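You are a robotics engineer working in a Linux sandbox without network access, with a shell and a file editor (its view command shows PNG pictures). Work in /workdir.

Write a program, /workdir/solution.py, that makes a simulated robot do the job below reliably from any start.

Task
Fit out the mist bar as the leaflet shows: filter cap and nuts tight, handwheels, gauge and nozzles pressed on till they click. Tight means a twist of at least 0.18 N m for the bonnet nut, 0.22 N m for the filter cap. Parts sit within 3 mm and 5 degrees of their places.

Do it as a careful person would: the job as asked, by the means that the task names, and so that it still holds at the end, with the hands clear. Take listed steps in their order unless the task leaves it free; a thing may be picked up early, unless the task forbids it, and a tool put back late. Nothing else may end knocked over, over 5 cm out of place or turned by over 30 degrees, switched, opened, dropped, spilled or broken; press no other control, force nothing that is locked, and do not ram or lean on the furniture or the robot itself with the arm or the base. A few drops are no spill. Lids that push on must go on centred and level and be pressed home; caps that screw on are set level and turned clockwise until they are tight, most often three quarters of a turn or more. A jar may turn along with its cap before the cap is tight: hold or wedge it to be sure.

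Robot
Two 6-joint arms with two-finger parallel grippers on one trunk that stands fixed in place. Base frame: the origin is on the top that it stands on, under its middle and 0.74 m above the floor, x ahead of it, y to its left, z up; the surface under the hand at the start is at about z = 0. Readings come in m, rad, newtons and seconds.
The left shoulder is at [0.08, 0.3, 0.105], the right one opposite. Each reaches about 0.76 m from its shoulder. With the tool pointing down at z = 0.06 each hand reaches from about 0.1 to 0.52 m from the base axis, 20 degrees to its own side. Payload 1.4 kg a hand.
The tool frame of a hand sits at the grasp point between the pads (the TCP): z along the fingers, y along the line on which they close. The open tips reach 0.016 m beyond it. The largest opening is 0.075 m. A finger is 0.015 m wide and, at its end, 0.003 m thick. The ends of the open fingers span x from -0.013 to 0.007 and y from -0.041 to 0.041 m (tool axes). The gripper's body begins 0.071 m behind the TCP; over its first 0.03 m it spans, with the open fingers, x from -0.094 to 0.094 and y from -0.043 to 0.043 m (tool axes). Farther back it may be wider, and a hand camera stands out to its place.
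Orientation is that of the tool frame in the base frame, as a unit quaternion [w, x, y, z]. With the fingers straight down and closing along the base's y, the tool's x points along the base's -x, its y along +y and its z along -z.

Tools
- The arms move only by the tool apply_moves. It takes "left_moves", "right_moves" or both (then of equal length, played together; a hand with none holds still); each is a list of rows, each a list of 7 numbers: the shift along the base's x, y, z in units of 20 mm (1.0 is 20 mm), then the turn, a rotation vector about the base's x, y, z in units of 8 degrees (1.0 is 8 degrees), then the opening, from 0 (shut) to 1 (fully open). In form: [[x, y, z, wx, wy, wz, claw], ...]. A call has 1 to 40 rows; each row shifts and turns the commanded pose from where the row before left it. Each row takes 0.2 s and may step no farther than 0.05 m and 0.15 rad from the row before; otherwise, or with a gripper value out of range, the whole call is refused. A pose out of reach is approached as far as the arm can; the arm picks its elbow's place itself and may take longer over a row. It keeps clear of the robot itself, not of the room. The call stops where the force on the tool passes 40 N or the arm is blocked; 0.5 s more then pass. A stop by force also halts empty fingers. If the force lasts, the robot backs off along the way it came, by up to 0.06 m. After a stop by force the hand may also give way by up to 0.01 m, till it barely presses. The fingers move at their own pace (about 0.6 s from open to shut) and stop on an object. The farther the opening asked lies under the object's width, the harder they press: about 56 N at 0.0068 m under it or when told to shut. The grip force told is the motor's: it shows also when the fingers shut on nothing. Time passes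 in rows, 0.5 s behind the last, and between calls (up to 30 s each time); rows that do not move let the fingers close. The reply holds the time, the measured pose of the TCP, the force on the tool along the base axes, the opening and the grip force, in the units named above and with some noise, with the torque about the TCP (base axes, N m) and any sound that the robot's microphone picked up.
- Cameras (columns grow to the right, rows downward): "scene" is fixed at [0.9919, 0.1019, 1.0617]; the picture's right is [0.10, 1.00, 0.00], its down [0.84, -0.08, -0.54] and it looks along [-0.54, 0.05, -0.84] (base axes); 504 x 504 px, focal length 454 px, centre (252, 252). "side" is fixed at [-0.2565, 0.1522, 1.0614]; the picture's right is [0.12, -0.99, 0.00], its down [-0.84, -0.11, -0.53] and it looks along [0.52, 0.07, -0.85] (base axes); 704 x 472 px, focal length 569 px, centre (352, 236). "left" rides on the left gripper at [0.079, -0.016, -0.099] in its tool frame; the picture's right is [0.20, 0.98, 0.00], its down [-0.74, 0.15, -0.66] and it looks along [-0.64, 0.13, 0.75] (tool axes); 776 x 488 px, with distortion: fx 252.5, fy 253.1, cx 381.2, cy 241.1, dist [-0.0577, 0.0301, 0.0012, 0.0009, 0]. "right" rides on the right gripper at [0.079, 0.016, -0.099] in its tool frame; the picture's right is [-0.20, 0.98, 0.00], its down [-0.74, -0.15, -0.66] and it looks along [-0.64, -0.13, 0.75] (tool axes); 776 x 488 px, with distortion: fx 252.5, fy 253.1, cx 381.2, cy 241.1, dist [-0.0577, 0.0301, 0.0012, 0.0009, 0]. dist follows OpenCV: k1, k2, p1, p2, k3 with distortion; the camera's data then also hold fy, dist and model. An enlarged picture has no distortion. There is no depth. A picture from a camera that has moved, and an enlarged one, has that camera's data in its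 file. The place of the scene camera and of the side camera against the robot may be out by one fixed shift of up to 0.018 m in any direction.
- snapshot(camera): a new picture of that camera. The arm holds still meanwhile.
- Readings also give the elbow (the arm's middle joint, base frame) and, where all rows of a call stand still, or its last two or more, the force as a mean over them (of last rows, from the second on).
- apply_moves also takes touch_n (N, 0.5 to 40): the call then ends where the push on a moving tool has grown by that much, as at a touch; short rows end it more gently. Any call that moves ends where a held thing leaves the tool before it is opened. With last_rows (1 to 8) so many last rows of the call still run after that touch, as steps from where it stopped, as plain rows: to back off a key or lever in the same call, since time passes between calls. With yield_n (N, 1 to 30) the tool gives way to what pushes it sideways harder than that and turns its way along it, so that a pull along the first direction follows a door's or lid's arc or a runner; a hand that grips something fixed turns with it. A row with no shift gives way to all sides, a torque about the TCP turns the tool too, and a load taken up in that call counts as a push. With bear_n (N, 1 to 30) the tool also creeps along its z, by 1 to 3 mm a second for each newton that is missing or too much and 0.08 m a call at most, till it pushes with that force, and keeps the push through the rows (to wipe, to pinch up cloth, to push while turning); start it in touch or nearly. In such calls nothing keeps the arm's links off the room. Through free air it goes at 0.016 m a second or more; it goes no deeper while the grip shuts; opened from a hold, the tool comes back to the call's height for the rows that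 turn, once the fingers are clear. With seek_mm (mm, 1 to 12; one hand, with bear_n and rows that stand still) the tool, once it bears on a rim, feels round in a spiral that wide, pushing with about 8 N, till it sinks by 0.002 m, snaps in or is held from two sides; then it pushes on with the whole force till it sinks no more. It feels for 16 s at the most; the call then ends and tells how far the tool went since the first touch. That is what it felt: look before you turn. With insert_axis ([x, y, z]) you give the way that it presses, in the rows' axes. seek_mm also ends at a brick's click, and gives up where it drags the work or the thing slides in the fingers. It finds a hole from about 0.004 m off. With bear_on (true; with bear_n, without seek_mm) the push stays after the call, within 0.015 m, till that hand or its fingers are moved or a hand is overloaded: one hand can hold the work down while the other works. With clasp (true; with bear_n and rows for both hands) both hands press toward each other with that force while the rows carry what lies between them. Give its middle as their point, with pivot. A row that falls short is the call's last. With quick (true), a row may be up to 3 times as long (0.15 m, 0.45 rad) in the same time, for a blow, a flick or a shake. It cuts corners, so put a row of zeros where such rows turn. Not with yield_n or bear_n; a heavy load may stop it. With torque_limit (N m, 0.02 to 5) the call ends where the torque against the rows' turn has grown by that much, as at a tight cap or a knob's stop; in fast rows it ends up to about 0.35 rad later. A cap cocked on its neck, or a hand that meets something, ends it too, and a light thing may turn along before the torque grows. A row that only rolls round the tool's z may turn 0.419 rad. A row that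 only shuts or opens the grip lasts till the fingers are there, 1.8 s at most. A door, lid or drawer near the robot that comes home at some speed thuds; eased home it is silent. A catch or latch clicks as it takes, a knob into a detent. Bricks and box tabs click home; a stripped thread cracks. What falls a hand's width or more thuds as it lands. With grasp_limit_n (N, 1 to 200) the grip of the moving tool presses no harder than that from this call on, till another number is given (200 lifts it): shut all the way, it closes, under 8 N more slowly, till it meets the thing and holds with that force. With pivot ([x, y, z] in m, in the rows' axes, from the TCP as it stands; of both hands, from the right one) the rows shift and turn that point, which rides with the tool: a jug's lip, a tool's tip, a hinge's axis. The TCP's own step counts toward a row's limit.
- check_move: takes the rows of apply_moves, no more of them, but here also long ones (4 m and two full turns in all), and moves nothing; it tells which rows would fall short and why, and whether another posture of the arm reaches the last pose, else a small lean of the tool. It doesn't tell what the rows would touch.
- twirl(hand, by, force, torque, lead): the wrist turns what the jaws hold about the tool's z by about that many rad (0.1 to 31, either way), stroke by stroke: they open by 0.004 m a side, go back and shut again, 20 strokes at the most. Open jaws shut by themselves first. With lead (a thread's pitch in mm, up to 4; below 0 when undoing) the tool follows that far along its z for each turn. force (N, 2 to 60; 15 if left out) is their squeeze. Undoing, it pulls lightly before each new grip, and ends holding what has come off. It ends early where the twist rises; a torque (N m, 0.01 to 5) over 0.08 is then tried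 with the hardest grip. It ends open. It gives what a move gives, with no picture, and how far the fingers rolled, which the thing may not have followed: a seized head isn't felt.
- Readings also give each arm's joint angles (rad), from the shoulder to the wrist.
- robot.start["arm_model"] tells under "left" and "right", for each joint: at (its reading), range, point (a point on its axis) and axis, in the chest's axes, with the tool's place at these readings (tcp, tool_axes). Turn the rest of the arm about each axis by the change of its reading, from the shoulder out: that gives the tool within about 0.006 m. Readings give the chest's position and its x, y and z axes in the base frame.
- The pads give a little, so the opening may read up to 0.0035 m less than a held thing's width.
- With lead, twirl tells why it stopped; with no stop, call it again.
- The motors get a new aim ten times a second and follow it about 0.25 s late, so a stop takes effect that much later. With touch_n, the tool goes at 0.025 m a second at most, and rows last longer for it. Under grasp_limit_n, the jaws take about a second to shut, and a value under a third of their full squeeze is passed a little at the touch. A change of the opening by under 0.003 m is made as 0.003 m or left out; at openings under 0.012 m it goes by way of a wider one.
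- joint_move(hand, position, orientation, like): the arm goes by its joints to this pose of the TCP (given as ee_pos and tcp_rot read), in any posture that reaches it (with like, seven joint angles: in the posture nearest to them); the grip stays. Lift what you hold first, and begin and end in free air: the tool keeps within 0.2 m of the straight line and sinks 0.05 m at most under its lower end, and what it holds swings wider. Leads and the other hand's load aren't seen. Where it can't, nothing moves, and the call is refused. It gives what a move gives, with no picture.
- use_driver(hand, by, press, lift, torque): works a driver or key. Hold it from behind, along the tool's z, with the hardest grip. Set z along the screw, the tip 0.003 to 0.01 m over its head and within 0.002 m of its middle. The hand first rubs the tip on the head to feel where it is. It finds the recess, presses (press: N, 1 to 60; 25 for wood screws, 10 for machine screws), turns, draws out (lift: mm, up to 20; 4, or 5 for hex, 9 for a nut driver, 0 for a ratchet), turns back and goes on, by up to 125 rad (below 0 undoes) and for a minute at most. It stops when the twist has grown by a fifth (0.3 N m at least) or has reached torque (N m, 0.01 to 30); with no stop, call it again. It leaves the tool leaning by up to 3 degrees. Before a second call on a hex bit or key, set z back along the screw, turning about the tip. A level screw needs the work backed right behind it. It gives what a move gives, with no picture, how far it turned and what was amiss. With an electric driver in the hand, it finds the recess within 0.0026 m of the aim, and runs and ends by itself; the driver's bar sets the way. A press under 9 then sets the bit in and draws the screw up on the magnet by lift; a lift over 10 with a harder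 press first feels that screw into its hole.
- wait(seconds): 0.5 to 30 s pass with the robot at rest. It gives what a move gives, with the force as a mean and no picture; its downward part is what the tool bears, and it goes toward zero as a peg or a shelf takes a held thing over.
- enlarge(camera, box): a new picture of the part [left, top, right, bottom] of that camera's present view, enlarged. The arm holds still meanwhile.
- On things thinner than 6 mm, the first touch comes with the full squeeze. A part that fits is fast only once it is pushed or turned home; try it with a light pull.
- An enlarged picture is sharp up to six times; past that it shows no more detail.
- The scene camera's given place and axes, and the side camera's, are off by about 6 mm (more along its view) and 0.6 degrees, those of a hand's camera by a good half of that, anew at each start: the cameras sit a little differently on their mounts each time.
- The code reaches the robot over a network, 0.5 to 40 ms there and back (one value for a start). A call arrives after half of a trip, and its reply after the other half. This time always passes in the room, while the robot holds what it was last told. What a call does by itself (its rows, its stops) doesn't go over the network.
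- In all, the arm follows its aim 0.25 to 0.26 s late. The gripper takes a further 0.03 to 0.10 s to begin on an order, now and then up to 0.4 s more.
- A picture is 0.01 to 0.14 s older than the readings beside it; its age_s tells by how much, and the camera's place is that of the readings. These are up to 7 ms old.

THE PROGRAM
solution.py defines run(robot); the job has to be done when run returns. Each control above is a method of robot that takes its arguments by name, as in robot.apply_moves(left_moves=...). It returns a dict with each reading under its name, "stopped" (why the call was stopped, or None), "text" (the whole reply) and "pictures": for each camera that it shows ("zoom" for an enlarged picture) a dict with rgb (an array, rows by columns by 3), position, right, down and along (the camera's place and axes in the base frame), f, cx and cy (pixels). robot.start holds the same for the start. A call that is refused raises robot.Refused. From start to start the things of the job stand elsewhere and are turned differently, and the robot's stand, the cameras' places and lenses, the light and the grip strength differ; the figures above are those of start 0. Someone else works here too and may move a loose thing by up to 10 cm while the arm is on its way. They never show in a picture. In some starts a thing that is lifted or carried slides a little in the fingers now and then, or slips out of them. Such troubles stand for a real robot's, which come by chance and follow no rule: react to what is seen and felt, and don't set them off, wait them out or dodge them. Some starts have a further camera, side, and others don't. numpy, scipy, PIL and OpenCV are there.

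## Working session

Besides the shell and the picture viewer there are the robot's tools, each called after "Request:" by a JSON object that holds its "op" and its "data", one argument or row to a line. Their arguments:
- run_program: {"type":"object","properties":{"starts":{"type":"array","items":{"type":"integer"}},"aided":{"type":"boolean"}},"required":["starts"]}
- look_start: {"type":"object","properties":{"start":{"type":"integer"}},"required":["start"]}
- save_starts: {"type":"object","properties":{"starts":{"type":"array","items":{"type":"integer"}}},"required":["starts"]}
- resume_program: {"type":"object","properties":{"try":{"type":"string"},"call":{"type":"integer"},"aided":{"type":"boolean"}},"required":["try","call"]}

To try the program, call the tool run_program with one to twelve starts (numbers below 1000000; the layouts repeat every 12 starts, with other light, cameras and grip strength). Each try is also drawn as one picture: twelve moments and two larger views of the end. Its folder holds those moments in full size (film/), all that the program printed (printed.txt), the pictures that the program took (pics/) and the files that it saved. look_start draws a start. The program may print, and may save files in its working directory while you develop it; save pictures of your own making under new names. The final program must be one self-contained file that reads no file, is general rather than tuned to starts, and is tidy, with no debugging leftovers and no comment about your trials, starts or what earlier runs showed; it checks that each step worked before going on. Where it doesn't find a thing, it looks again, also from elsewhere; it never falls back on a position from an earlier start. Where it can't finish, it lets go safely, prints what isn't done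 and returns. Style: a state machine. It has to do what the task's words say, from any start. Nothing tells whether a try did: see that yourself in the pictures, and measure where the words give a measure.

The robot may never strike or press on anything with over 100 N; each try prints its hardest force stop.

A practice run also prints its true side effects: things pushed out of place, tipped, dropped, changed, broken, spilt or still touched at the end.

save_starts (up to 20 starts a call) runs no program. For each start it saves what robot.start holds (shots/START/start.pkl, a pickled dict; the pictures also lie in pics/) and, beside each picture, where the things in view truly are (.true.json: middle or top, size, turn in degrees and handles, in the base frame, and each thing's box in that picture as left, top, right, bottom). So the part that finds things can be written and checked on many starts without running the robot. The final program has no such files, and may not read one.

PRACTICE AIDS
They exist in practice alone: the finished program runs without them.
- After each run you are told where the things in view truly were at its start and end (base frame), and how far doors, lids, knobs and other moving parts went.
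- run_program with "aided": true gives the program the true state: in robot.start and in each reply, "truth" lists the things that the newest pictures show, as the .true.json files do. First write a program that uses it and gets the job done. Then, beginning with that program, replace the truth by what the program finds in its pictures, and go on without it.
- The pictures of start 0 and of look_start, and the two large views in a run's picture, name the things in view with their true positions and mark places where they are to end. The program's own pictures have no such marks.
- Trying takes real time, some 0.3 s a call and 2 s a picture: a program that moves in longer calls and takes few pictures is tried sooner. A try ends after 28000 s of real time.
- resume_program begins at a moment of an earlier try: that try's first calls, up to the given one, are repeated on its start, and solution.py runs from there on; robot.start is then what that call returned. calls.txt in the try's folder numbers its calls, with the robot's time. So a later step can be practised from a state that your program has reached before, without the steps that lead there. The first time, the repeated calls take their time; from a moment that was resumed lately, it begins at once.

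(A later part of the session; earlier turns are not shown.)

View /workdir/v/m.png

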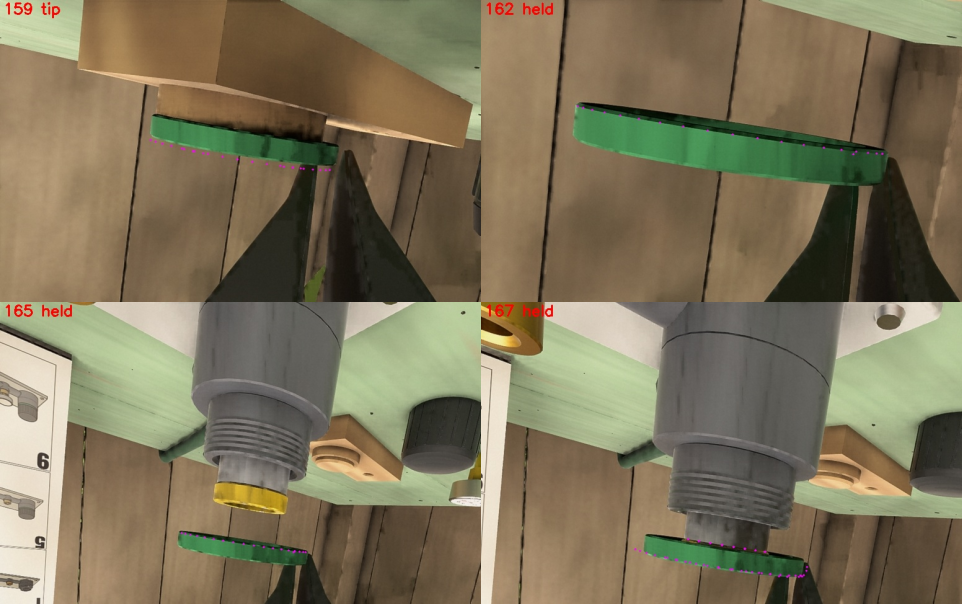

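```bash
cd /workdir && df -h . | tail -1 && wc -l src/*.py && ls dev | head -150 | tr '\n' ' '
```

```text
/dev/vda        252G   16G   66G  19% /
    89 src/a_geom.py
   162 src/b_solids.py
   113 src/c_models.py
   271 src/d_view.py
    85 src/e_kin.py
    98 src/f_room.py
   313 src/g_arm.py
   396 src/h_find.py
   106 src/i_plan.py
   315 src/j_grasp.py
   117 src/k_survey.py
   624 src/l_job.py
  2689 total
__pycache__ bar.pkl bar2.pkl barmodel.py bars.pkl batch_stub.py bg.pkl cal.pkl cam.py capx.npy capx2.npy chk.pkl ckpt.py drive.py dry.py e1.py e10.py e2.py e3.py e4.py e5.py e6.py e7.py e8.py e9.py ed.py ev.sh exp.py exp2.py exp_nut.py exp_ring.py id8.pkl items.py jl.py kin.py lag.py lg.sh lib.py mkscenes.py probe.pkl pv.py rect.py rep.py resume.py scene0.pkl scene1.pkl scene10.pkl scene11.pkl scene2.pkl scene3.pkl scene4.pkl scene5.pkl scene6.pkl scene7.pkl scene8.pkl scene9.pkl see.py shapes.py sm.py sol_exp1.py spy.py src_ctx12 src_ctx6 src_ctx7 src_ctx8 src_ctx9 src_run37 src_run41 sv.py sv2.py sv3.py t1.py t10.py t11.py t12.py t13.py t14.py t15.py t16.py t17.py t18.py t19.py t2.py t20.py t21.py t22.py t23.py t23fix.py t24.py t25.py t26.py t27.py t28.py t29.py t3.py t30.py t31.py t32.py t33.py t34.py t35.py t36.py t4.py t40.py t41.py t42.py t43.py t44.py t45.py t46.py t47.py t5.py t50.py t51.py t52.py t53.py t54.py t55.py t56.py t57.py t58.py t6.py t60.py t61.py t62.py t63.py t64.py t65.py t66.py t7.py t70.py t71.py t72.py t73.py t74.py t75.py t76.py t77.py t78.py t79.py t8.py t80.py t81.py t82.py t83.py t84.py t85.py t86.py t87.py t88.py 
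```

```bash
cd /workdir && cat src/l_job.py
```

```text
# ---------------------------------------------------------------- the job

SQUEEZE = {SCREEN: 25, RING: 25}
FIRMEST = {"lay": 12, "screw": 4, "press": 32}
PITCH, STROKE, FREE_TURN, TIGHT = 2 * MM, 30 * DEG, 990 * DEG, 0.38


class Job:
    """The state machine. Each state does one thing, checks it, and returns the state to go on with."""

    def __init__(self, robot):
        self.robot, self.scene = robot, Scene(robot)
        self.survey, self.chance = Survey(self.scene), np.random.default_rng(2)
        self.todo, self.undone, self.tries = [list(step) for step in STEPS], [], collections.Counter()
        self.move, self.seat, self.tool, self.unchecked = None, None, None, []
        self.slip, self.placed, self.felt = np.eye(4), False, False
        self.level, self.turned, self.ahead, self.sweep, self.twists = 0.0, 0.0, 0.0, 0.0, []

    def run(self):
        state = self.look_round
        while state:
            try:
                state = state()
            except self.robot.Refused:
                state = self.choose if self.may("refusal", 4) else self.finish if state != self.finish else None

    def may(self, what, most, within=None):
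        """Counts a try at something for the present seat, or within one move, and tells whether it is still allowed."""
        self.tries[within or self.seat, what] += 1
        return self.tries[within or self.seat, what] <= most

    # ------------------------------------------------------------ what to do next

    def look_round(self):
        if not (self.survey.find_bar() and self.survey.calibrate()):
            return self.look_round if self.may("survey", 1) else self.finish
        for count in range(12):
            if count >= 4 and self.survey.complete():
                break
            self.survey.look_further()
        note('known', count, [(k.name, len(self.scene.all_of(k))) for k in FIXTURES + PARTS if len(self.scene.all_of(k)) != k.count])  #D
        self.scene.floor, self.unchecked = 0, [thing for thing in self.scene.loose if thing.kind in PARTS]
        return self.choose

    def choose(self):
        scene = self.scene
        if any(arm.held for arm in scene.arms):
            return self.set_aside
        if self.unchecked:
            return self.rescue
        self.todo = [step for step in self.todo if step]
        if not self.todo:
            return self.finish
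        self.seat = max(self.todo[0], key=lambda seat: min(norm((scene.bar @ seat.pose)[:3, 3] - shoulder(side)) for side in SIDES))
        self.move = plan_move(scene, self.seat, self.chance)
        if self.move is None:
            note('no move for', self.seat.kind.name, [t.middle * 1e3 for t in scene.all_of(self.seat.kind)])  #D
            return self.search
        m = self.move  #D
        note('MOVE', m.thing.kind.name, m.thing.middle * 1e3, m.arm.side, 'tilt', m.pick.grasps.tilt[m.grasp] / DEG, 'h', m.pick.grasps.pinch[m.grasp] * 1e3, 'skew', m.pick.skew / DEG, 'cost', m.cost, 'seat' if m.seat else 'table', (m.seat or m.put).pose[:3, 3] * 1e3)  #D
        return self.approach if self.may("move", 12) else self.give_up

    def rescue(self):
        """Before anything is fitted, moves a part away from where it would later be hemmed in."""
        thing = self.unchecked[-1]
        self.move = plan_rescue(self.scene, thing, self.chance) if thing in self.scene.loose and self.may("rescue", 6, thing) else None
        if self.move:
            m = self.move  #D
            note('MOVE', m.thing.kind.name, m.thing.middle * 1e3, m.arm.side, 'tilt', m.pick.grasps.tilt[m.grasp] / DEG, 'skew', m.pick.skew / DEG, 'cost', m.cost, 'RESCUE', m.put.pose[:3, 3] * 1e3)  #D
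            return self.approach
        self.unchecked.pop()
        return self.choose

    def search(self):
        """Looks for a part that is missing, or more closely at those for which there is no grasp."""
        scene, kind = self.scene, self.seat.kind
        if not self.may("search", 16):
            return self.give_up
        count, known = self.tries[self.seat, "search"], scene.all_of(kind)
        if count > 3:
            scene.astray.add(kind)
        if count % 6 == 0:
            scene.unseen = np.maximum(scene.unseen, 0.6)
        self.survey.look_further(np.array([known[count // 2 % len(known)].middle]) if known and count % 2 else None)
        return self.choose

    def give_up(self):
        """Leaves out the present seat, and what would have to go on top of it."""
        left = [seat for step in self.todo for seat in step if norm(seat.pose[:2, 3] - self.seat.pose[:2, 3]) < MM]
        note('GIVE UP', [seat.kind.name for seat in left])  #D
        self.undone += left
        self.todo = [[seat for seat in step if seat not in left] for step in self.todo]
        return self.choose

    def finish(self):
        if self.move and self.move.arm.held:
            self.leave()
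        for arm in self.scene.arms:
            self.park(arm)
        left = self.undone + [seat for step in self.todo for seat in step]
        print("Not done: " + ", ".join(seat.kind.name for seat in left) if left else "All parts are fitted.")

    def park(self, arm):
        return np.abs(arm.joints - PARKED).max() < 0.15 or Room(self.scene, arm).travel(PARKED)

    def hover(self, arm, tool, then=None):
        """Takes the tool to a pose by a free way, if it may then go straight on to another."""
        joints, inside = arm.solve(tool)
        onward = [] if then is None else [(arm.line_to(then, tool), SLOW)]
        return inside > 0 and Room(self.scene, arm).travel(joints, onward, rest=3)

    # ------------------------------------------------------------ picking up

    def approach(self):
        move = self.move
        arm, self.tool = move.arm, move.pick.tool(move.grasp)
        self.park(self.scene.other(arm))
        arm.anchor()
        if Room(self.scene, arm).clear(arm.joints[None], hand_balls(arm.side, move.pick.opening))[0][0] > 4 * MM or self.park(arm):
            arm.grip(move.pick.opening)
        if self.hover(arm, arm.raised(self.tool, RISE), self.tool):
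            return self.aim
        note('NO WAY')  #D
        arm.failures.append((self.tool, 8))
        self.tries[self.seat, "move"] -= 0.75
        return self.choose

    def aim(self):
        """Measures the part and its neighbours from above it, and checks that the grasp is still a good one."""
        scene, move = self.scene, self.move
        arm, thing, planned = move.arm, move.thing, move.pick.tool(move.grasp)
        for count in range(4):
            view = scene.look(arm, thing.middle, 0.075)
            scene.see_bar(view)
            found = scene.find_again(view, thing)
            shot(view, 'pick', [thing])  #D
            if not found:
                arm.failures.append((planned, 2))
                return self.look_back
            if count == 0:
                scene.notice(view, sure=thing)
            wanted = levelled(thing.pose) @ inverse(move.pick.pose) @ planned
            note('seen', (wanted - planned)[:3, 3] * 1e3, 'slip', (view.slip @ wanted - wanted)[:3, 3] * 1e3, 'arm off', step_between(arm.raised(view.slip @ wanted, RISE), arm.pose) * 1e3)  #D
            if norm(step_between(planned, wanted) * [1, 1, 1, 0.2, 0.2, 0.2]) > 0.03 or not move.pick.allows(scene, thing, wanted, move.grasp):
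                return self.choose
            self.slip, wanted = view.slip, view.slip @ wanted
            self.tool, off = arm.unswung(wanted, (0, 0, 0.009)), norm((wanted - arm.pose)[:2, 3])
            if off < 6 * MM and (self.tool is not wanted or count == 3):
                if Room(scene, arm).permits((arm.line_to(self.tool), SLOW)):
                    return self.reach_ring if thing.kind is RING else self.reach
                break
            if not (self.hover(arm, arm.raised(wanted, RISE)) if off > 0.01 else arm.go(arm.raised(wanted, RISE), rest=3)):
                break
        arm.failures.append((planned, 8))
        return self.choose

    def look_back(self):
        """Looks round for a part that isn't where it was."""
        scene, arm, thing = self.scene, self.move.arm, self.move.thing
        note('NOT THERE')  #D
        thing.blur, thing.sightings, thing.absences = 0.01, 0, thing.absences + 1
        scene.notice(scene.look(arm))
        if thing in scene.loose and thing.absences > 2:
            scene.loose.remove(thing)
        scene.miss(thing.middle)
        self.survey.look_further(np.array([thing.middle]))
        return self.choose

    def reach(self):
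        """Brings the open fingers down round the part, the last bit by feel."""
        arm, goal = self.move.arm, carry(self.tool, TIP)
        above, near = arm.raised(self.tool, 0.8 * RISE), arm.raised(self.tool, arm.doubt_in_height(self.tool))
        arm.follow((arm.line_to(above), 0.012), (arm.line_to(near, above), 0.008))
        note('near', (carry(arm.pose, TIP) - goal) * 1e3, 'for', (near - self.tool)[2, 3] * 1e3)  #D
        arm.nudge(TIP, goal, 1.2 * MM)
        arm.dip(TIP, carry(arm.pose, TIP)[2] - goal[2] + 1.5 * MM * self.move.thing.lying)
        note('down', (carry(arm.pose, TIP) - goal) * 1e3, step_between(self.tool, arm.pose)[3:] / DEG)  #D
        return self.grasp if carry(arm.pose, TIP)[2] - goal[2] < 7.5 * MM else self.missed

    def reach_ring(self):
        """Brings one fingertip down inside the ring and one outside it, till they stand on what it lies on."""
        scene, move = self.scene, self.move
        arm, ring = move.arm, move.thing
        for aside in np.array([0.6, -0.4, 1.6]) * MM:
            arm.go(arm.raised(self.tool, 0.019 if move.pick.skew else 0.0095), 0.01, rest=3)
            before, view = carry(self.slip, ring.middle), scene.look(arm, ring.middle, 0.045, slip=self.slip)
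            scene.find_again(view, ring)
            self.slip, middle = view.slip, carry(view.slip, ring.middle)
            self.tool = shifted(self.tool, middle - before)
            out = unit((carry(self.tool, CORNER) - middle) * [1, 1, 0])
            ground = carry(self.tool, CORNER) + aside * out
            arm.nudge(CORNER, ground + 4.5 * MM * UP, 0.4 * MM)
            arm.dip(CORNER, carry(arm.pose, CORNER)[2] - ground[2] + 3 * MM)
            note('ring tip', (carry(arm.pose, CORNER) - ground) @ np.c_[out, np.cross(UP, out), UP] * 1e3, 'moved', (middle - before) * 1e3)  #D
            shot(scene.look(arm, ring.middle, 0.045, slip=self.slip), 'tip', [ring])  #D
            if carry(arm.pose, CORNER)[2] < ground[2] + 3.3 * MM:
                return self.grasp
        return self.missed

    def grasp(self):
        """Shuts the fingers, lifts the part and checks that it has come along."""
        scene, move = self.scene, self.move
        arm, thing, grasps, tool = move.arm, move.thing, move.pick.grasps, move.arm.pose
        arm.grip(0, grasp_limit_n=SQUEEZE.get(thing.kind, 55))
        width = grasps.width[move.grasp]
        note('gap', arm.gap * 1e3, 'width', width * 1e3, 'force', arm.reply[arm.side + '_grasp_force'], step_between(tool, arm.pose) * 1e3)  #D
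        if not -min(4 * MM, 0.4 * width) < arm.gap + 1.2 * MM - width < min(4 * MM, 0.4 * width) + 0.025 * abs(move.pick.skew):
            return self.missed
        planned, pinch = grasps.in_tool[move.grasp], grasps.pinch[move.grasp] * UP
        seen = planned if move.pick.skew else inverse(tool) @ self.slip @ levelled(thing.pose)
        place = carry(seen, pinch) * [1, 0, 1] + carry(planned, pinch) * [0, 1, 0]
        thing.in_tool = frame(turn_onto(planned[:3, 2], unit(seen[:3, 2] * [1, 0, 1])) @ planned[:3, :3], place) @ frame(None, -pinch)
        thing.planned, thing.width, arm.held = planned, min(arm.gap, width), thing
        scene.loose.remove(thing)
        arm.go(arm.raised(arm.pose, RISE), 0.012, free=False)
        if self.sight() or self.holds():
            return self.bring
        arm.held = None
        scene.loose.append(thing)
        return self.missed

    def holds(self):
        arm = self.move.arm
        return arm.gap > min(0.6 * arm.held.width, 6 * MM)

    def missed(self):
        move = self.move
        note('MISSED')  #D
        move.arm.failures.append((self.tool, 3))
        move.arm.grip(move.pick.opening)
        move.arm.go(move.arm.raised(move.arm.pose, max((self.tool - move.arm.pose)[2, 3] + RISE, 0)), 0.012, free=False)
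        found = self.scene.find_again(self.scene.look(move.arm, move.thing.middle, 0.075, slip=self.slip), move.thing)
        if not found:
            self.scene.astray.add(move.thing.kind)
        return self.choose if found else self.look_back

    def lost(self):
        """Looks for a part that has left the fingers."""
        scene, arm, thing = self.scene, self.move.arm, self.move.thing
        note('LOST', arm.gap * 1e3)  #D
        places = np.array([thing.middle, arm.pose[:3, 3]]) * [1, 1, 0]
        arm.held = None
        arm.follow(free=False, rest=0)
        scene.astray.add(thing.kind)
        for place in np.linspace(*places, 4):
            scene.miss(place, 0.16)
        self.survey.look_further(places[1:])
        self.survey.look_further()
        return self.choose

    # ------------------------------------------------------------ carrying

    def goal(self):
        """The pose in which the held part is to end, as the arm's own readings have it."""
        move = self.move
        return shifted(self.slip @ self.scene.bar @ move.seat.pose, move.parallax) if move.seat else move.put.pose

    def foot(self):
        """Where the held part's foot is against its goal, and how its axis leans."""
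        part = inverse(self.goal()) @ self.move.arm.pose @ self.move.thing.in_tool
        return np.r_[part[:3, 3], part[:2, 2]]

    def tool_for(self, height, like=None):
        """The pose of the tool, near another, that holds the part in line over its goal with its foot so much higher."""
        goal, in_tool = shifted(self.goal(), height * UP), self.move.thing.in_tool
        part = (self.move.arm.pose if like is None else like) @ in_tool
        return frame(turn_onto(part[:3, 2], goal[:3, 2]) @ part[:3, :3], goal[:3, 3]) @ inverse(in_tool)

    def sight(self, seat=None):
        """Measures the held part, and the post of a seat, in one picture. Tells whether the part is there."""
        scene, move = self.scene, self.move
        points = carry(move.arm.pose @ move.thing.in_tool, move.thing.kind.skin.points)
        if seat:
            points = np.r_[points, [carry(self.goal(), (min(seat.entry - 0.035, 0.03) - seat.home) * UP)]]
        view = scene.look(move.arm, points, 0.014, slip=self.slip)
        seen = self.holds() and scene.see_held(view, max(abs(move.pick.skew) / 2, (15 if move.thing.kind is RING else 2) * DEG))
        if seat and scene.see_seat(view, seat):
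            self.slip, self.placed = view.slip, True
        note('sight', self.foot() * 1e3 if seat else '', truth_of(self))  #D
        return seen

    def slid(self):
        """Tells whether the part sits so differently in the fingers that the way to put it has to be chosen anew."""
< truncated lines 286-348 >
...lf.move.arm, self.move.thing
        note('LEAVE')  #D
        room, path = Room(self.scene, arm), arm.line_to(shifted(arm.pose, -arm.pose[2, 3] * UP))
        free = np.minimum(np.minimum(*room.clear(path, room.tool_balls())), arm.inside(path)) > 0
        arm.follow((np.r_[[arm.joints], path[np.cumprod(free) > 0]], SLOW), free=False)
        thing.pose, self.slip = arm.pose @ thing.in_tool, np.eye(4)
        self.let_go()
        return self.loosen

    def put_down(self):
        """Sets the part on the table."""
        scene, move = self.scene, self.move
        arm, thing = move.arm, move.thing
        self.sight()
        if not self.holds():
            return self.lost
        if self.slid():
            return self.rethink
        arm.go(self.tool_for(2 * MM + arm.doubt_in_height(self.tool_for(0))), 0.006, rest=3)
        arm.dip(thing.in_tool[:3, 3], (arm.pose @ thing.in_tool - self.goal())[2, 3] + 9 * MM)
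        note('put down', (arm.pose @ thing.in_tool - self.goal())[:3, 3] * 1e3)  #D
        thing.pose = shifted(levelled(move.put.pose), (arm.pose @ thing.in_tool - self.goal())[:3, 3] * [1, 1, 0])
        thing.blur, thing.level = 3 * MM, thing.middle[2]
        scene.loose.append(thing)
        self.let_go()
        if scene.find_again(scene.look(arm, thing.middle, 0.075), thing):
            return self.choose
        scene.astray.add(thing.kind)
        return self.look_back

    def let_go(self):
        arm = self.move.arm
        arm.follow(free=False, rest=0)
        arm.grip(max(self.move.put.opening, 0.011))
        arm.held = None
        arm.go(shifted(arm.pose, self.move.put.rise * UP), 0.012, free=False)

    # ------------------------------------------------------------ fitting

    def align(self):
        """Brings the part's foot over the mouth of its seat."""
        move = self.move
        arm, seat, mouth = move.arm, move.seat, move.seat.entry - move.seat.home
        for _ in range(6):
            seen = self.sight(seat)
            if not self.holds():
                return self.lost
            if self.slid():
                return self.rethink
            if not seen and not self.may("part unseen", 2, move):
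                return self.baulk
            foot = self.foot()
            off, lean, height = norm(foot[:2]), norm(foot[3:]), foot[2] - mouth
            if seen and off < 3.5 * MM and lean < 2 * DEG and 2 * MM < height < 9 * MM:
                break
            level = mouth + 5 * MM if off < 3.5 * MM or seat.over == seat.entry else max(foot[2], mouth + 5 * MM)
            arm.go(arm.unswung(self.tool_for(level), move.thing.in_tool[:3, 3]), 0.008, rest=3)
        else:
            if not self.may("out of line", 1, move) or off > 6 * MM:
                return self.baulk
        if not self.placed and self.may("seat unseen", 4):
            return self.baulk
        return self.lay_ring if seat.kind is RING else self.enter

    def enter(self):
        """Aims the foot finely and lowers it into the mouth."""
        move = self.move
        arm, seat, foot = move.arm, move.seat, move.thing.in_tool[:3, 3]
        mouth, misses = seat.entry - seat.home, self.tries[move, "miss"]
        aside = 1.5 * MM * (misses > 1) * rot_z(2.4 * misses)[0]
        arm.nudge(foot, carry(self.goal(), (mouth - MM) * UP + aside), 0.5 * MM)
        note('nudged', self.foot() * 1e3)  #D
        arm.dip(foot, self.foot()[2] - mouth + 5.5 * MM)
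        note('dipped', self.foot() * 1e3, 'depth', (mouth - self.foot()[2]) * 1e3)  #D
        if self.foot()[2] > mouth - 2.6 * MM:
            arm.go(shifted(arm.pose, -2.5 * MM * UP), 0.004, free=False, push=pushing(carry(arm.pose, foot), 4))
            note('pushed', self.foot() * 1e3, 'depth', (mouth - self.foot()[2]) * 1e3)  #D
        return self.push_home if self.foot()[2] < mouth - 2.6 * MM and norm(self.foot()[:2]) < 5 * MM else self.back_off

    def back_off(self):
        """Lifts a part that has missed the mouth. As its foot stood on the rim, what it seemed to be higher or lower
        than that tells by how much the camera misjudges its distance."""
        move = self.move
        arm, seat, mouth = move.arm, move.seat, move.seat.entry - move.seat.home
        if self.sight(seat) and abs(self.foot()[2] - mouth) < 4.5 * MM:
            line = unit(carry(arm.pose, move.thing.in_tool[:3, 3]) - (arm.pose @ arm.camera_in_tool())[:3, 3])
            move.parallax += line * (self.foot()[2] - mouth + 0.5 * MM) / min(line[2], -0.6)
            note('parallax', move.parallax * 1e3, self.foot() * 1e3)  #D
        arm.go(shifted(arm.pose, (mouth + 7 * MM - self.foot()[2]) * UP), 0.006, free=False)
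        return self.align if self.may("miss", 4, move) else self.baulk

    def lay_ring(self):
        """Hooks the ring's far side over the neck, draws it up against that and lets it slide down."""
        move = self.move
        arm, seat = move.arm, move.seat
        mouth, centre = seat.entry - seat.home, move.thing.in_tool[:3, 3]
        far = unit((carry(arm.pose, centre) - carry(arm.pose, CORNER)) * [1, 1, 0])
        level = self.tool_for(mouth + 9 * MM)
        pivot = carry(level, CORNER)
        arm.go(frame(rot_vec(np.cross(UP, far) * 7 * DEG), pivot + far * MM) @ shifted(level, -pivot), 0.008, rest=3)
        arm.nudge(centre, carry(self.goal(), mouth * UP) + far * MM, 0.4 * MM)
        note('ring over', self.foot() * 1e3, 'far', far @ self.goal()[:3, :3], truth_of(self))  #D
        arm.dip(CORNER, carry(arm.pose, CORNER)[2] - self.goal()[2, 3] - mouth + MM)
        note('ring down', self.foot() * 1e3, 'tip', (carry(arm.pose, CORNER)[2] - self.goal()[2, 3] - mouth) * 1e3)  #D
        arm.nudge(centre, carry(self.goal(), self.foot()[2] * UP) - 1.5 * MM * far, 0.4 * MM)
        self.sight(seat)  #D
        self.let_go()
        return self.inspect_ring

    def inspect_ring(self):
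        """Looks whether the ring has slid down the neck."""
        self.move.thing.pose = self.scene.bar @ self.move.seat.pose
        seen, part = self.see_let_go()
        if not seen or norm(part[:2, 3]) > 4 * MM:
            return self.loosen
        if part[2, 3] < 7 * MM and norm(part[:2, 2]) < 9 * DEG:
            return self.accept
        return self.press_ring if norm(part[:2, 2]) > 4 * DEG and self.may("press", 3, self.move) else self.loosen

    def press_ring(self):
        """With a fingertip, presses the side of a cocked ring that has stayed on the rim down past it."""
        scene, move = self.scene, self.move
        arm, ring, station = move.arm, move.thing, seat_station(Room(scene, move.arm), move.seat)
        high = unit(-ring.pose[:3, 2] * [1, 1, 0])
        along = ((station.tools @ np.r_[CORNER, 1])[..., :3] - station.pose[:3, 3]) @ high / RING_MIDDLE
        costs = station.costs + 40 * np.abs(1 - along)
        tool = shifted(station.tools[np.unravel_index(np.argmin(costs), costs.shape)], MM * high)
        arm.grip(0, grasp_limit_n=10)
        if not np.isfinite(costs).any() or not self.hover(arm, shifted(self.slip @ tool, 0.025 * UP)):
            return self.loosen
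        self.see_let_go()
        arm.go(shifted(self.slip @ tool, 9 * MM * UP), 0.008, rest=3)
        goal = carry(self.slip @ tool, CORNER) - 0.01 * UP
        arm.nudge(CORNER, goal + 0.01 * UP, 0.5 * MM)
        arm.dip(CORNER, carry(arm.pose, CORNER)[2] - goal[2])
        note('ring pressed', (carry(arm.pose, CORNER) - goal) * 1e3)  #D
        if carry(arm.pose, CORNER)[2] > goal[2] + 3 * MM:
            arm.go(shifted(arm.pose, -4 * MM * UP), 0.004, free=False, push=pushing(goal, 4))
            note('ring pressed', (carry(arm.pose, CORNER) - goal) * 1e3)  #D
            arm.follow(free=False, rest=0)
        arm.go(shifted(self.slip @ tool, 0.03 * UP), 0.012, free=False)
        return self.inspect_ring

    def push_home(self):
        """Takes the part down its seat, and pushes harder while it sticks."""
        arm, seat, force = self.move.arm, self.move.seat, 0
        self.slip = shifted(self.slip, self.goal()[:3, :2] @ self.foot()[:2])
        arm.heard = ""
        for _ in range(30):
            height = self.foot()[2]
            step = 3 * MM if force else np.clip(height - 2 * MM, 4 * MM, 0.012)
            played = arm.go(self.tool_for(height - step), 0.005, free=False, push=pushing(self.goal()[:3, 3], force))
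            note('F', force, self.foot() * 1e3, arm.exerted()[:3], arm.heard)  #D
            force += 4 * (height - self.foot()[2] < 0.4 * step)
            astray = not played or self.foot()[2] < -0.01 or norm(self.foot()[:2]) > 7 * MM
            if "snap" in arm.heard or astray or force > FIRMEST[seat.fixing]:
                break
        self.felt = "snap" in arm.heard or seat.fixing != "press" and not astray and self.foot()[2] < (2 if seat.fixing == "lay" else 10) * MM
        if not self.felt:
            arm.follow(free=False)
            if self.sight(seat) and (norm(self.foot()[:2]) > 4 * MM or self.foot()[2] > seat.entry - seat.home - 2 * MM):
                return self.back_off
        return self.start_thread if seat.fixing == "screw" else self.release

    def start_thread(self):
        """Finds how far the hand can turn about the seat's axis."""
        self.level, self.turned, self.twists = self.foot()[2], 0.0, []
        room, axis = Room(self.scene, self.move.arm), frame(None, self.goal()[:3, 3])
        tools = axis @ frames(turns(2, np.outer([-1, 1], SPINS[1:23])), np.zeros(3)) @ inverse(axis) @ self.tool_for(0)
        self.ahead, behind = SPINS[np.cumprod(tool_costs(room, tools, self.move.put.opening, self.level) < 9, 1).sum(1)]
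        self.sweep = max(self.ahead + behind, 20 * DEG)
        note('thread', self.level * 1e3, 'ahead', self.ahead / DEG, 'sweep', self.sweep / DEG)  #D
        return self.screw

    def turn(self, angle, pace, **options):
        """Turns the tool clockwise about the seat's axis, at the height that the thread gives. Returns how far it went."""
        arm, axis, before = self.move.arm, frame(None, self.goal()[:3, 3]), self.move.arm.pose
        tool = self.tool_for(max(self.level - PITCH * self.turned / (2 * math.pi), 0))
        angles = np.linspace(0, -angle, 2 + int(abs(angle) / (2 * DEG)))
        arm.follow((solve_joints(arm.side, axis @ frames(turns(2, angles), np.zeros(3)) @ inverse(axis) @ tool)[0], pace), **options)
        went = angle - wrap(angle + step_between(before, arm.pose)[5])
        self.ahead -= went
        return went

    def twist(self, angle):
        """Turns the gripped part, and returns by how much the twist then exceeds that of the free thread."""
        arm = self.move.arm
        went = self.turn(angle, 0.04, free=False, push=pushing(self.goal()[:3, 3], 3))
        self.turned += went
        self.twists.append(arm.wrench[5])
        note('twist', angle / DEG, 'went', went / DEG, 'sum', self.turned / DEG, self.foot() * 1e3, 'read', arm.wrench[5], arm.heard, truth_of(self))  #D
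        return arm.wrench[5] - (np.median(self.twists[:-1]) if len(self.twists) > 3 else 0.05)

    def wind_back(self, angle):
        """Takes a new grip on the part, further back."""
        arm = self.move.arm
        arm.follow(free=False, rest=0)
        arm.grip(self.move.put.opening)
        self.turn(-min(angle, max(self.sweep - self.ahead, 0)), FAST)
        arm.grip(0, grasp_limit_n=55)

    def screw(self):
        """One short stroke, clockwise."""
        if self.ahead < 15 * DEG:
            self.wind_back(self.sweep)
        if not self.holds() or self.turned > 12 * math.pi or not self.may("stroke", 400):
            self.felt = False
            return self.release
        return self.tighten if self.twist(min(self.ahead, STROKE / 2 if self.turned > FREE_TURN else STROKE)) > 0.2 else self.screw

    def tighten(self):
        """Turns on with a fresh grip, in small steps, till the part is surely tight."""
        self.wind_back(max(45 * DEG - self.ahead, 0))
        self.felt = self.holds() and any(self.twist(step * DEG) > TIGHT for step in (8, 9, 11, 14))
        return self.release if self.felt else self.screw

    def release(self):
        move = self.move
        move.thing.pose = shifted(self.scene.bar @ move.seat.pose, max(self.foot()[2], 0) * UP * (not self.felt))
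        self.let_go()
        return self.inspect

    def see_let_go(self):
        """Measures the part that has been let go on its seat. Tells whether it is there, and its pose against its home."""
        scene, seat, thing = self.scene, self.move.seat, self.move.thing
        view = scene.look(self.move.arm, carry(self.goal(), [(0, 0, thing.kind.height), (0, 0, 0.02 - seat.home)]), 0.03, slip=self.slip)
        scene.loose.append(thing)
        if scene.see_seat(view, seat):
            self.slip = view.slip
        scene.loose.remove(thing)
        seen = scene.see_fitted(view, thing)
        part = inverse(scene.bar @ seat.pose) @ thing.pose
        note('INSPECT', thing.kind.name, 'felt', self.felt, 'seen', seen, part[:3, 3] * 1e3, part[:2, 2] / DEG, truth_of(self))  #D
        return seen, part

    def inspect(self):
        """Looks whether the part sits at its home."""
        seat, (seen, part) = self.move.seat, self.see_let_go()
        in_line = norm(part[:2, 3]) < 4 * MM and norm(part[:2, 2]) < 9 * DEG
        self.felt |= seat.fixing == "lay" and seen and part[2, 3] < 1.5 * MM
        high = part[2, 3] > (8 if seat.kind is SCREEN else 3) * MM
        doubted = seen and (high or not in_line) and seat.fixing != "press" and self.may("doubt", 2)
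        return self.accept if self.felt and not doubted else self.retake if in_line else self.loosen

    def accept(self):
        seat, thing = self.move.seat, self.move.thing
        note('FITTED', thing.kind.name)  #D
        thing.pose = seat.pose
        self.scene.fitted.append(thing)
        self.todo[0].remove(seat)
        return self.choose

    def retake(self):
        """Takes hold again of a part that stands on its seat but isn't home."""
        move = self.move
        arm, thing = move.arm, move.thing
        if not self.may("retake", 4):
            self.scene.loose.append(thing)
            return self.give_up
        thing.in_tool = thing.planned
        arm.go(self.tool_for(max(thing.pose[2, 3] - move.seat.home, 0)), 0.008, rest=3)
        arm.grip(0, grasp_limit_n=SQUEEZE.get(thing.kind, 55))
        arm.held = thing
        return self.push_home if self.holds() else self.lost

    def loosen(self):
        """Counts a part that has missed its seat among the loose things again."""
        scene, thing = self.scene, self.move.thing
        note('LOOSEN')  #D
        thing.level = thing.middle[2]
        scene.loose.append(thing)
        scene.astray.add(thing.kind)
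        return self.choose if scene.find_again(scene.look(self.move.arm, thing.middle, 0.075, slip=self.slip), thing) else self.look_back


def run(robot):
    Job(robot).run()
```

```bash
cd /workdir && sed -n 283,352p src/l_job.py
```

```text
    def slid(self):
        """Tells whether the part sits so differently in the fingers that the way to put it has to be chosen anew."""
        thing = self.move.thing
        return norm(carry(thing.in_tool, thing.kind.middle) - carry(thing.planned, thing.kind.middle)) > 4 * MM or (
            angle_between(thing.in_tool[:3, 2], thing.planned[:3, 2]) > 6 * DEG)

    def bring(self):
        """Carries the part to above its goal."""
        scene, move = self.scene, self.move
        arm, seat = move.arm, move.seat
        if self.slid():
            return self.rethink
        self.slip, self.placed, move.parallax = np.eye(4), False, np.zeros(3)
        lift = (move.put.pose - self.goal())[2, 3] + move.put.rise - 3 * MM
        there = self.hover(arm, self.tool_for(lift, move.put.tool(move.grasp)))
        if not self.holds():
            return self.lost
        if not there:
            return self.baulk
        if not seat:
            return self.put_down
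        view = scene.look(arm)
        fit = scene.see_bar(view)
        self.slip = view.slip
        note('bar', fit and round(fit.match, 2), fit and round(fit.points), 'slip', (self.goal() - scene.bar @ seat.pose)[:3, 3] * 1e3)  #D
        return self.align

    def baulk(self):
        """Counts it against the way in which the hand stands at the goal that the part couldn't be put there."""
        note('BAULK')  #D
        self.move.arm.failures.append((self.move.put.tool(self.move.grasp), 5))
        return self.rethink

    def rethink(self):
        """Chooses anew how the hand is to stand at the goal, for the part as it now sits in the fingers."""
        move = self.move
        arm, seat, thing, room = move.arm, move.seat, move.thing, Room(self.scene, move.arm)
        bearable = move.put.best[move.grasp] + 8
        if seat and norm(self.foot()[:2]) < 0.03 and self.foot()[2] < seat.over - seat.home + 8 * MM:
            arm.go(shifted(arm.pose, (seat.over - seat.home + 0.012 - self.foot()[2]) * UP), 0.01, free=False)
        move.put = seat_station(room, seat) if seat else Station(room, thing.kind, move.put.pose, 0.01)
        move.grasp, thing.planned = 0, thing.in_tool
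        note('rethink: cost', move.put.best[0], bearable)  #D
        return self.bring if move.put.best[0] < bearable and self.may("rethink", 4, move) else self.set_aside

    def set_aside(self):
        """Chooses a place on the table for a held part that can't go to its goal."""
        scene, move = self.scene, self.move
        arm, thing = move.arm, move.thing
        note('SET ASIDE')  #D
        as_held = frame((arm.pose @ thing.in_tool)[:3, :3])
        as_held[2, 3] = MM - carry(as_held, thing.kind.skin.points)[:, 2].min()
        thing.pose = arm.pose @ thing.in_tool
        for rests in (thing.kind.rests, [as_held]) * self.may("set aside", 3, move):
            stations = [Station(Room(scene, arm), thing.kind, pose, 0.01) for pose, _ in free_places(scene, thing, rests, self.chance, 30)]
            if any(np.isfinite(station.best[0]) for station in stations):
                move.put = min(stations, key=lambda station: station.best[0])
                move.seat, move.grasp, thing.planned = None, 0, thing.in_tool
                self.tries[move, "rethink"] = 2
                return self.bring
        return self.leave

    def leave(self):
        """Lowers a part for which there is no good place down to whatever is under it, and lets it go."""
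        arm, thing = self.move.arm, self.move.thing
        note('LEAVE')  #D
        room, path = Room(self.scene, arm), arm.line_to(shifted(arm.pose, -arm.pose[2, 3] * UP))
        free = np.minimum(np.minimum(*room.clear(path, room.tool_balls())), arm.inside(path)) > 0
        arm.follow((np.r_[[arm.joints], path[np.cumprod(free) > 0]], SLOW), free=False)
```

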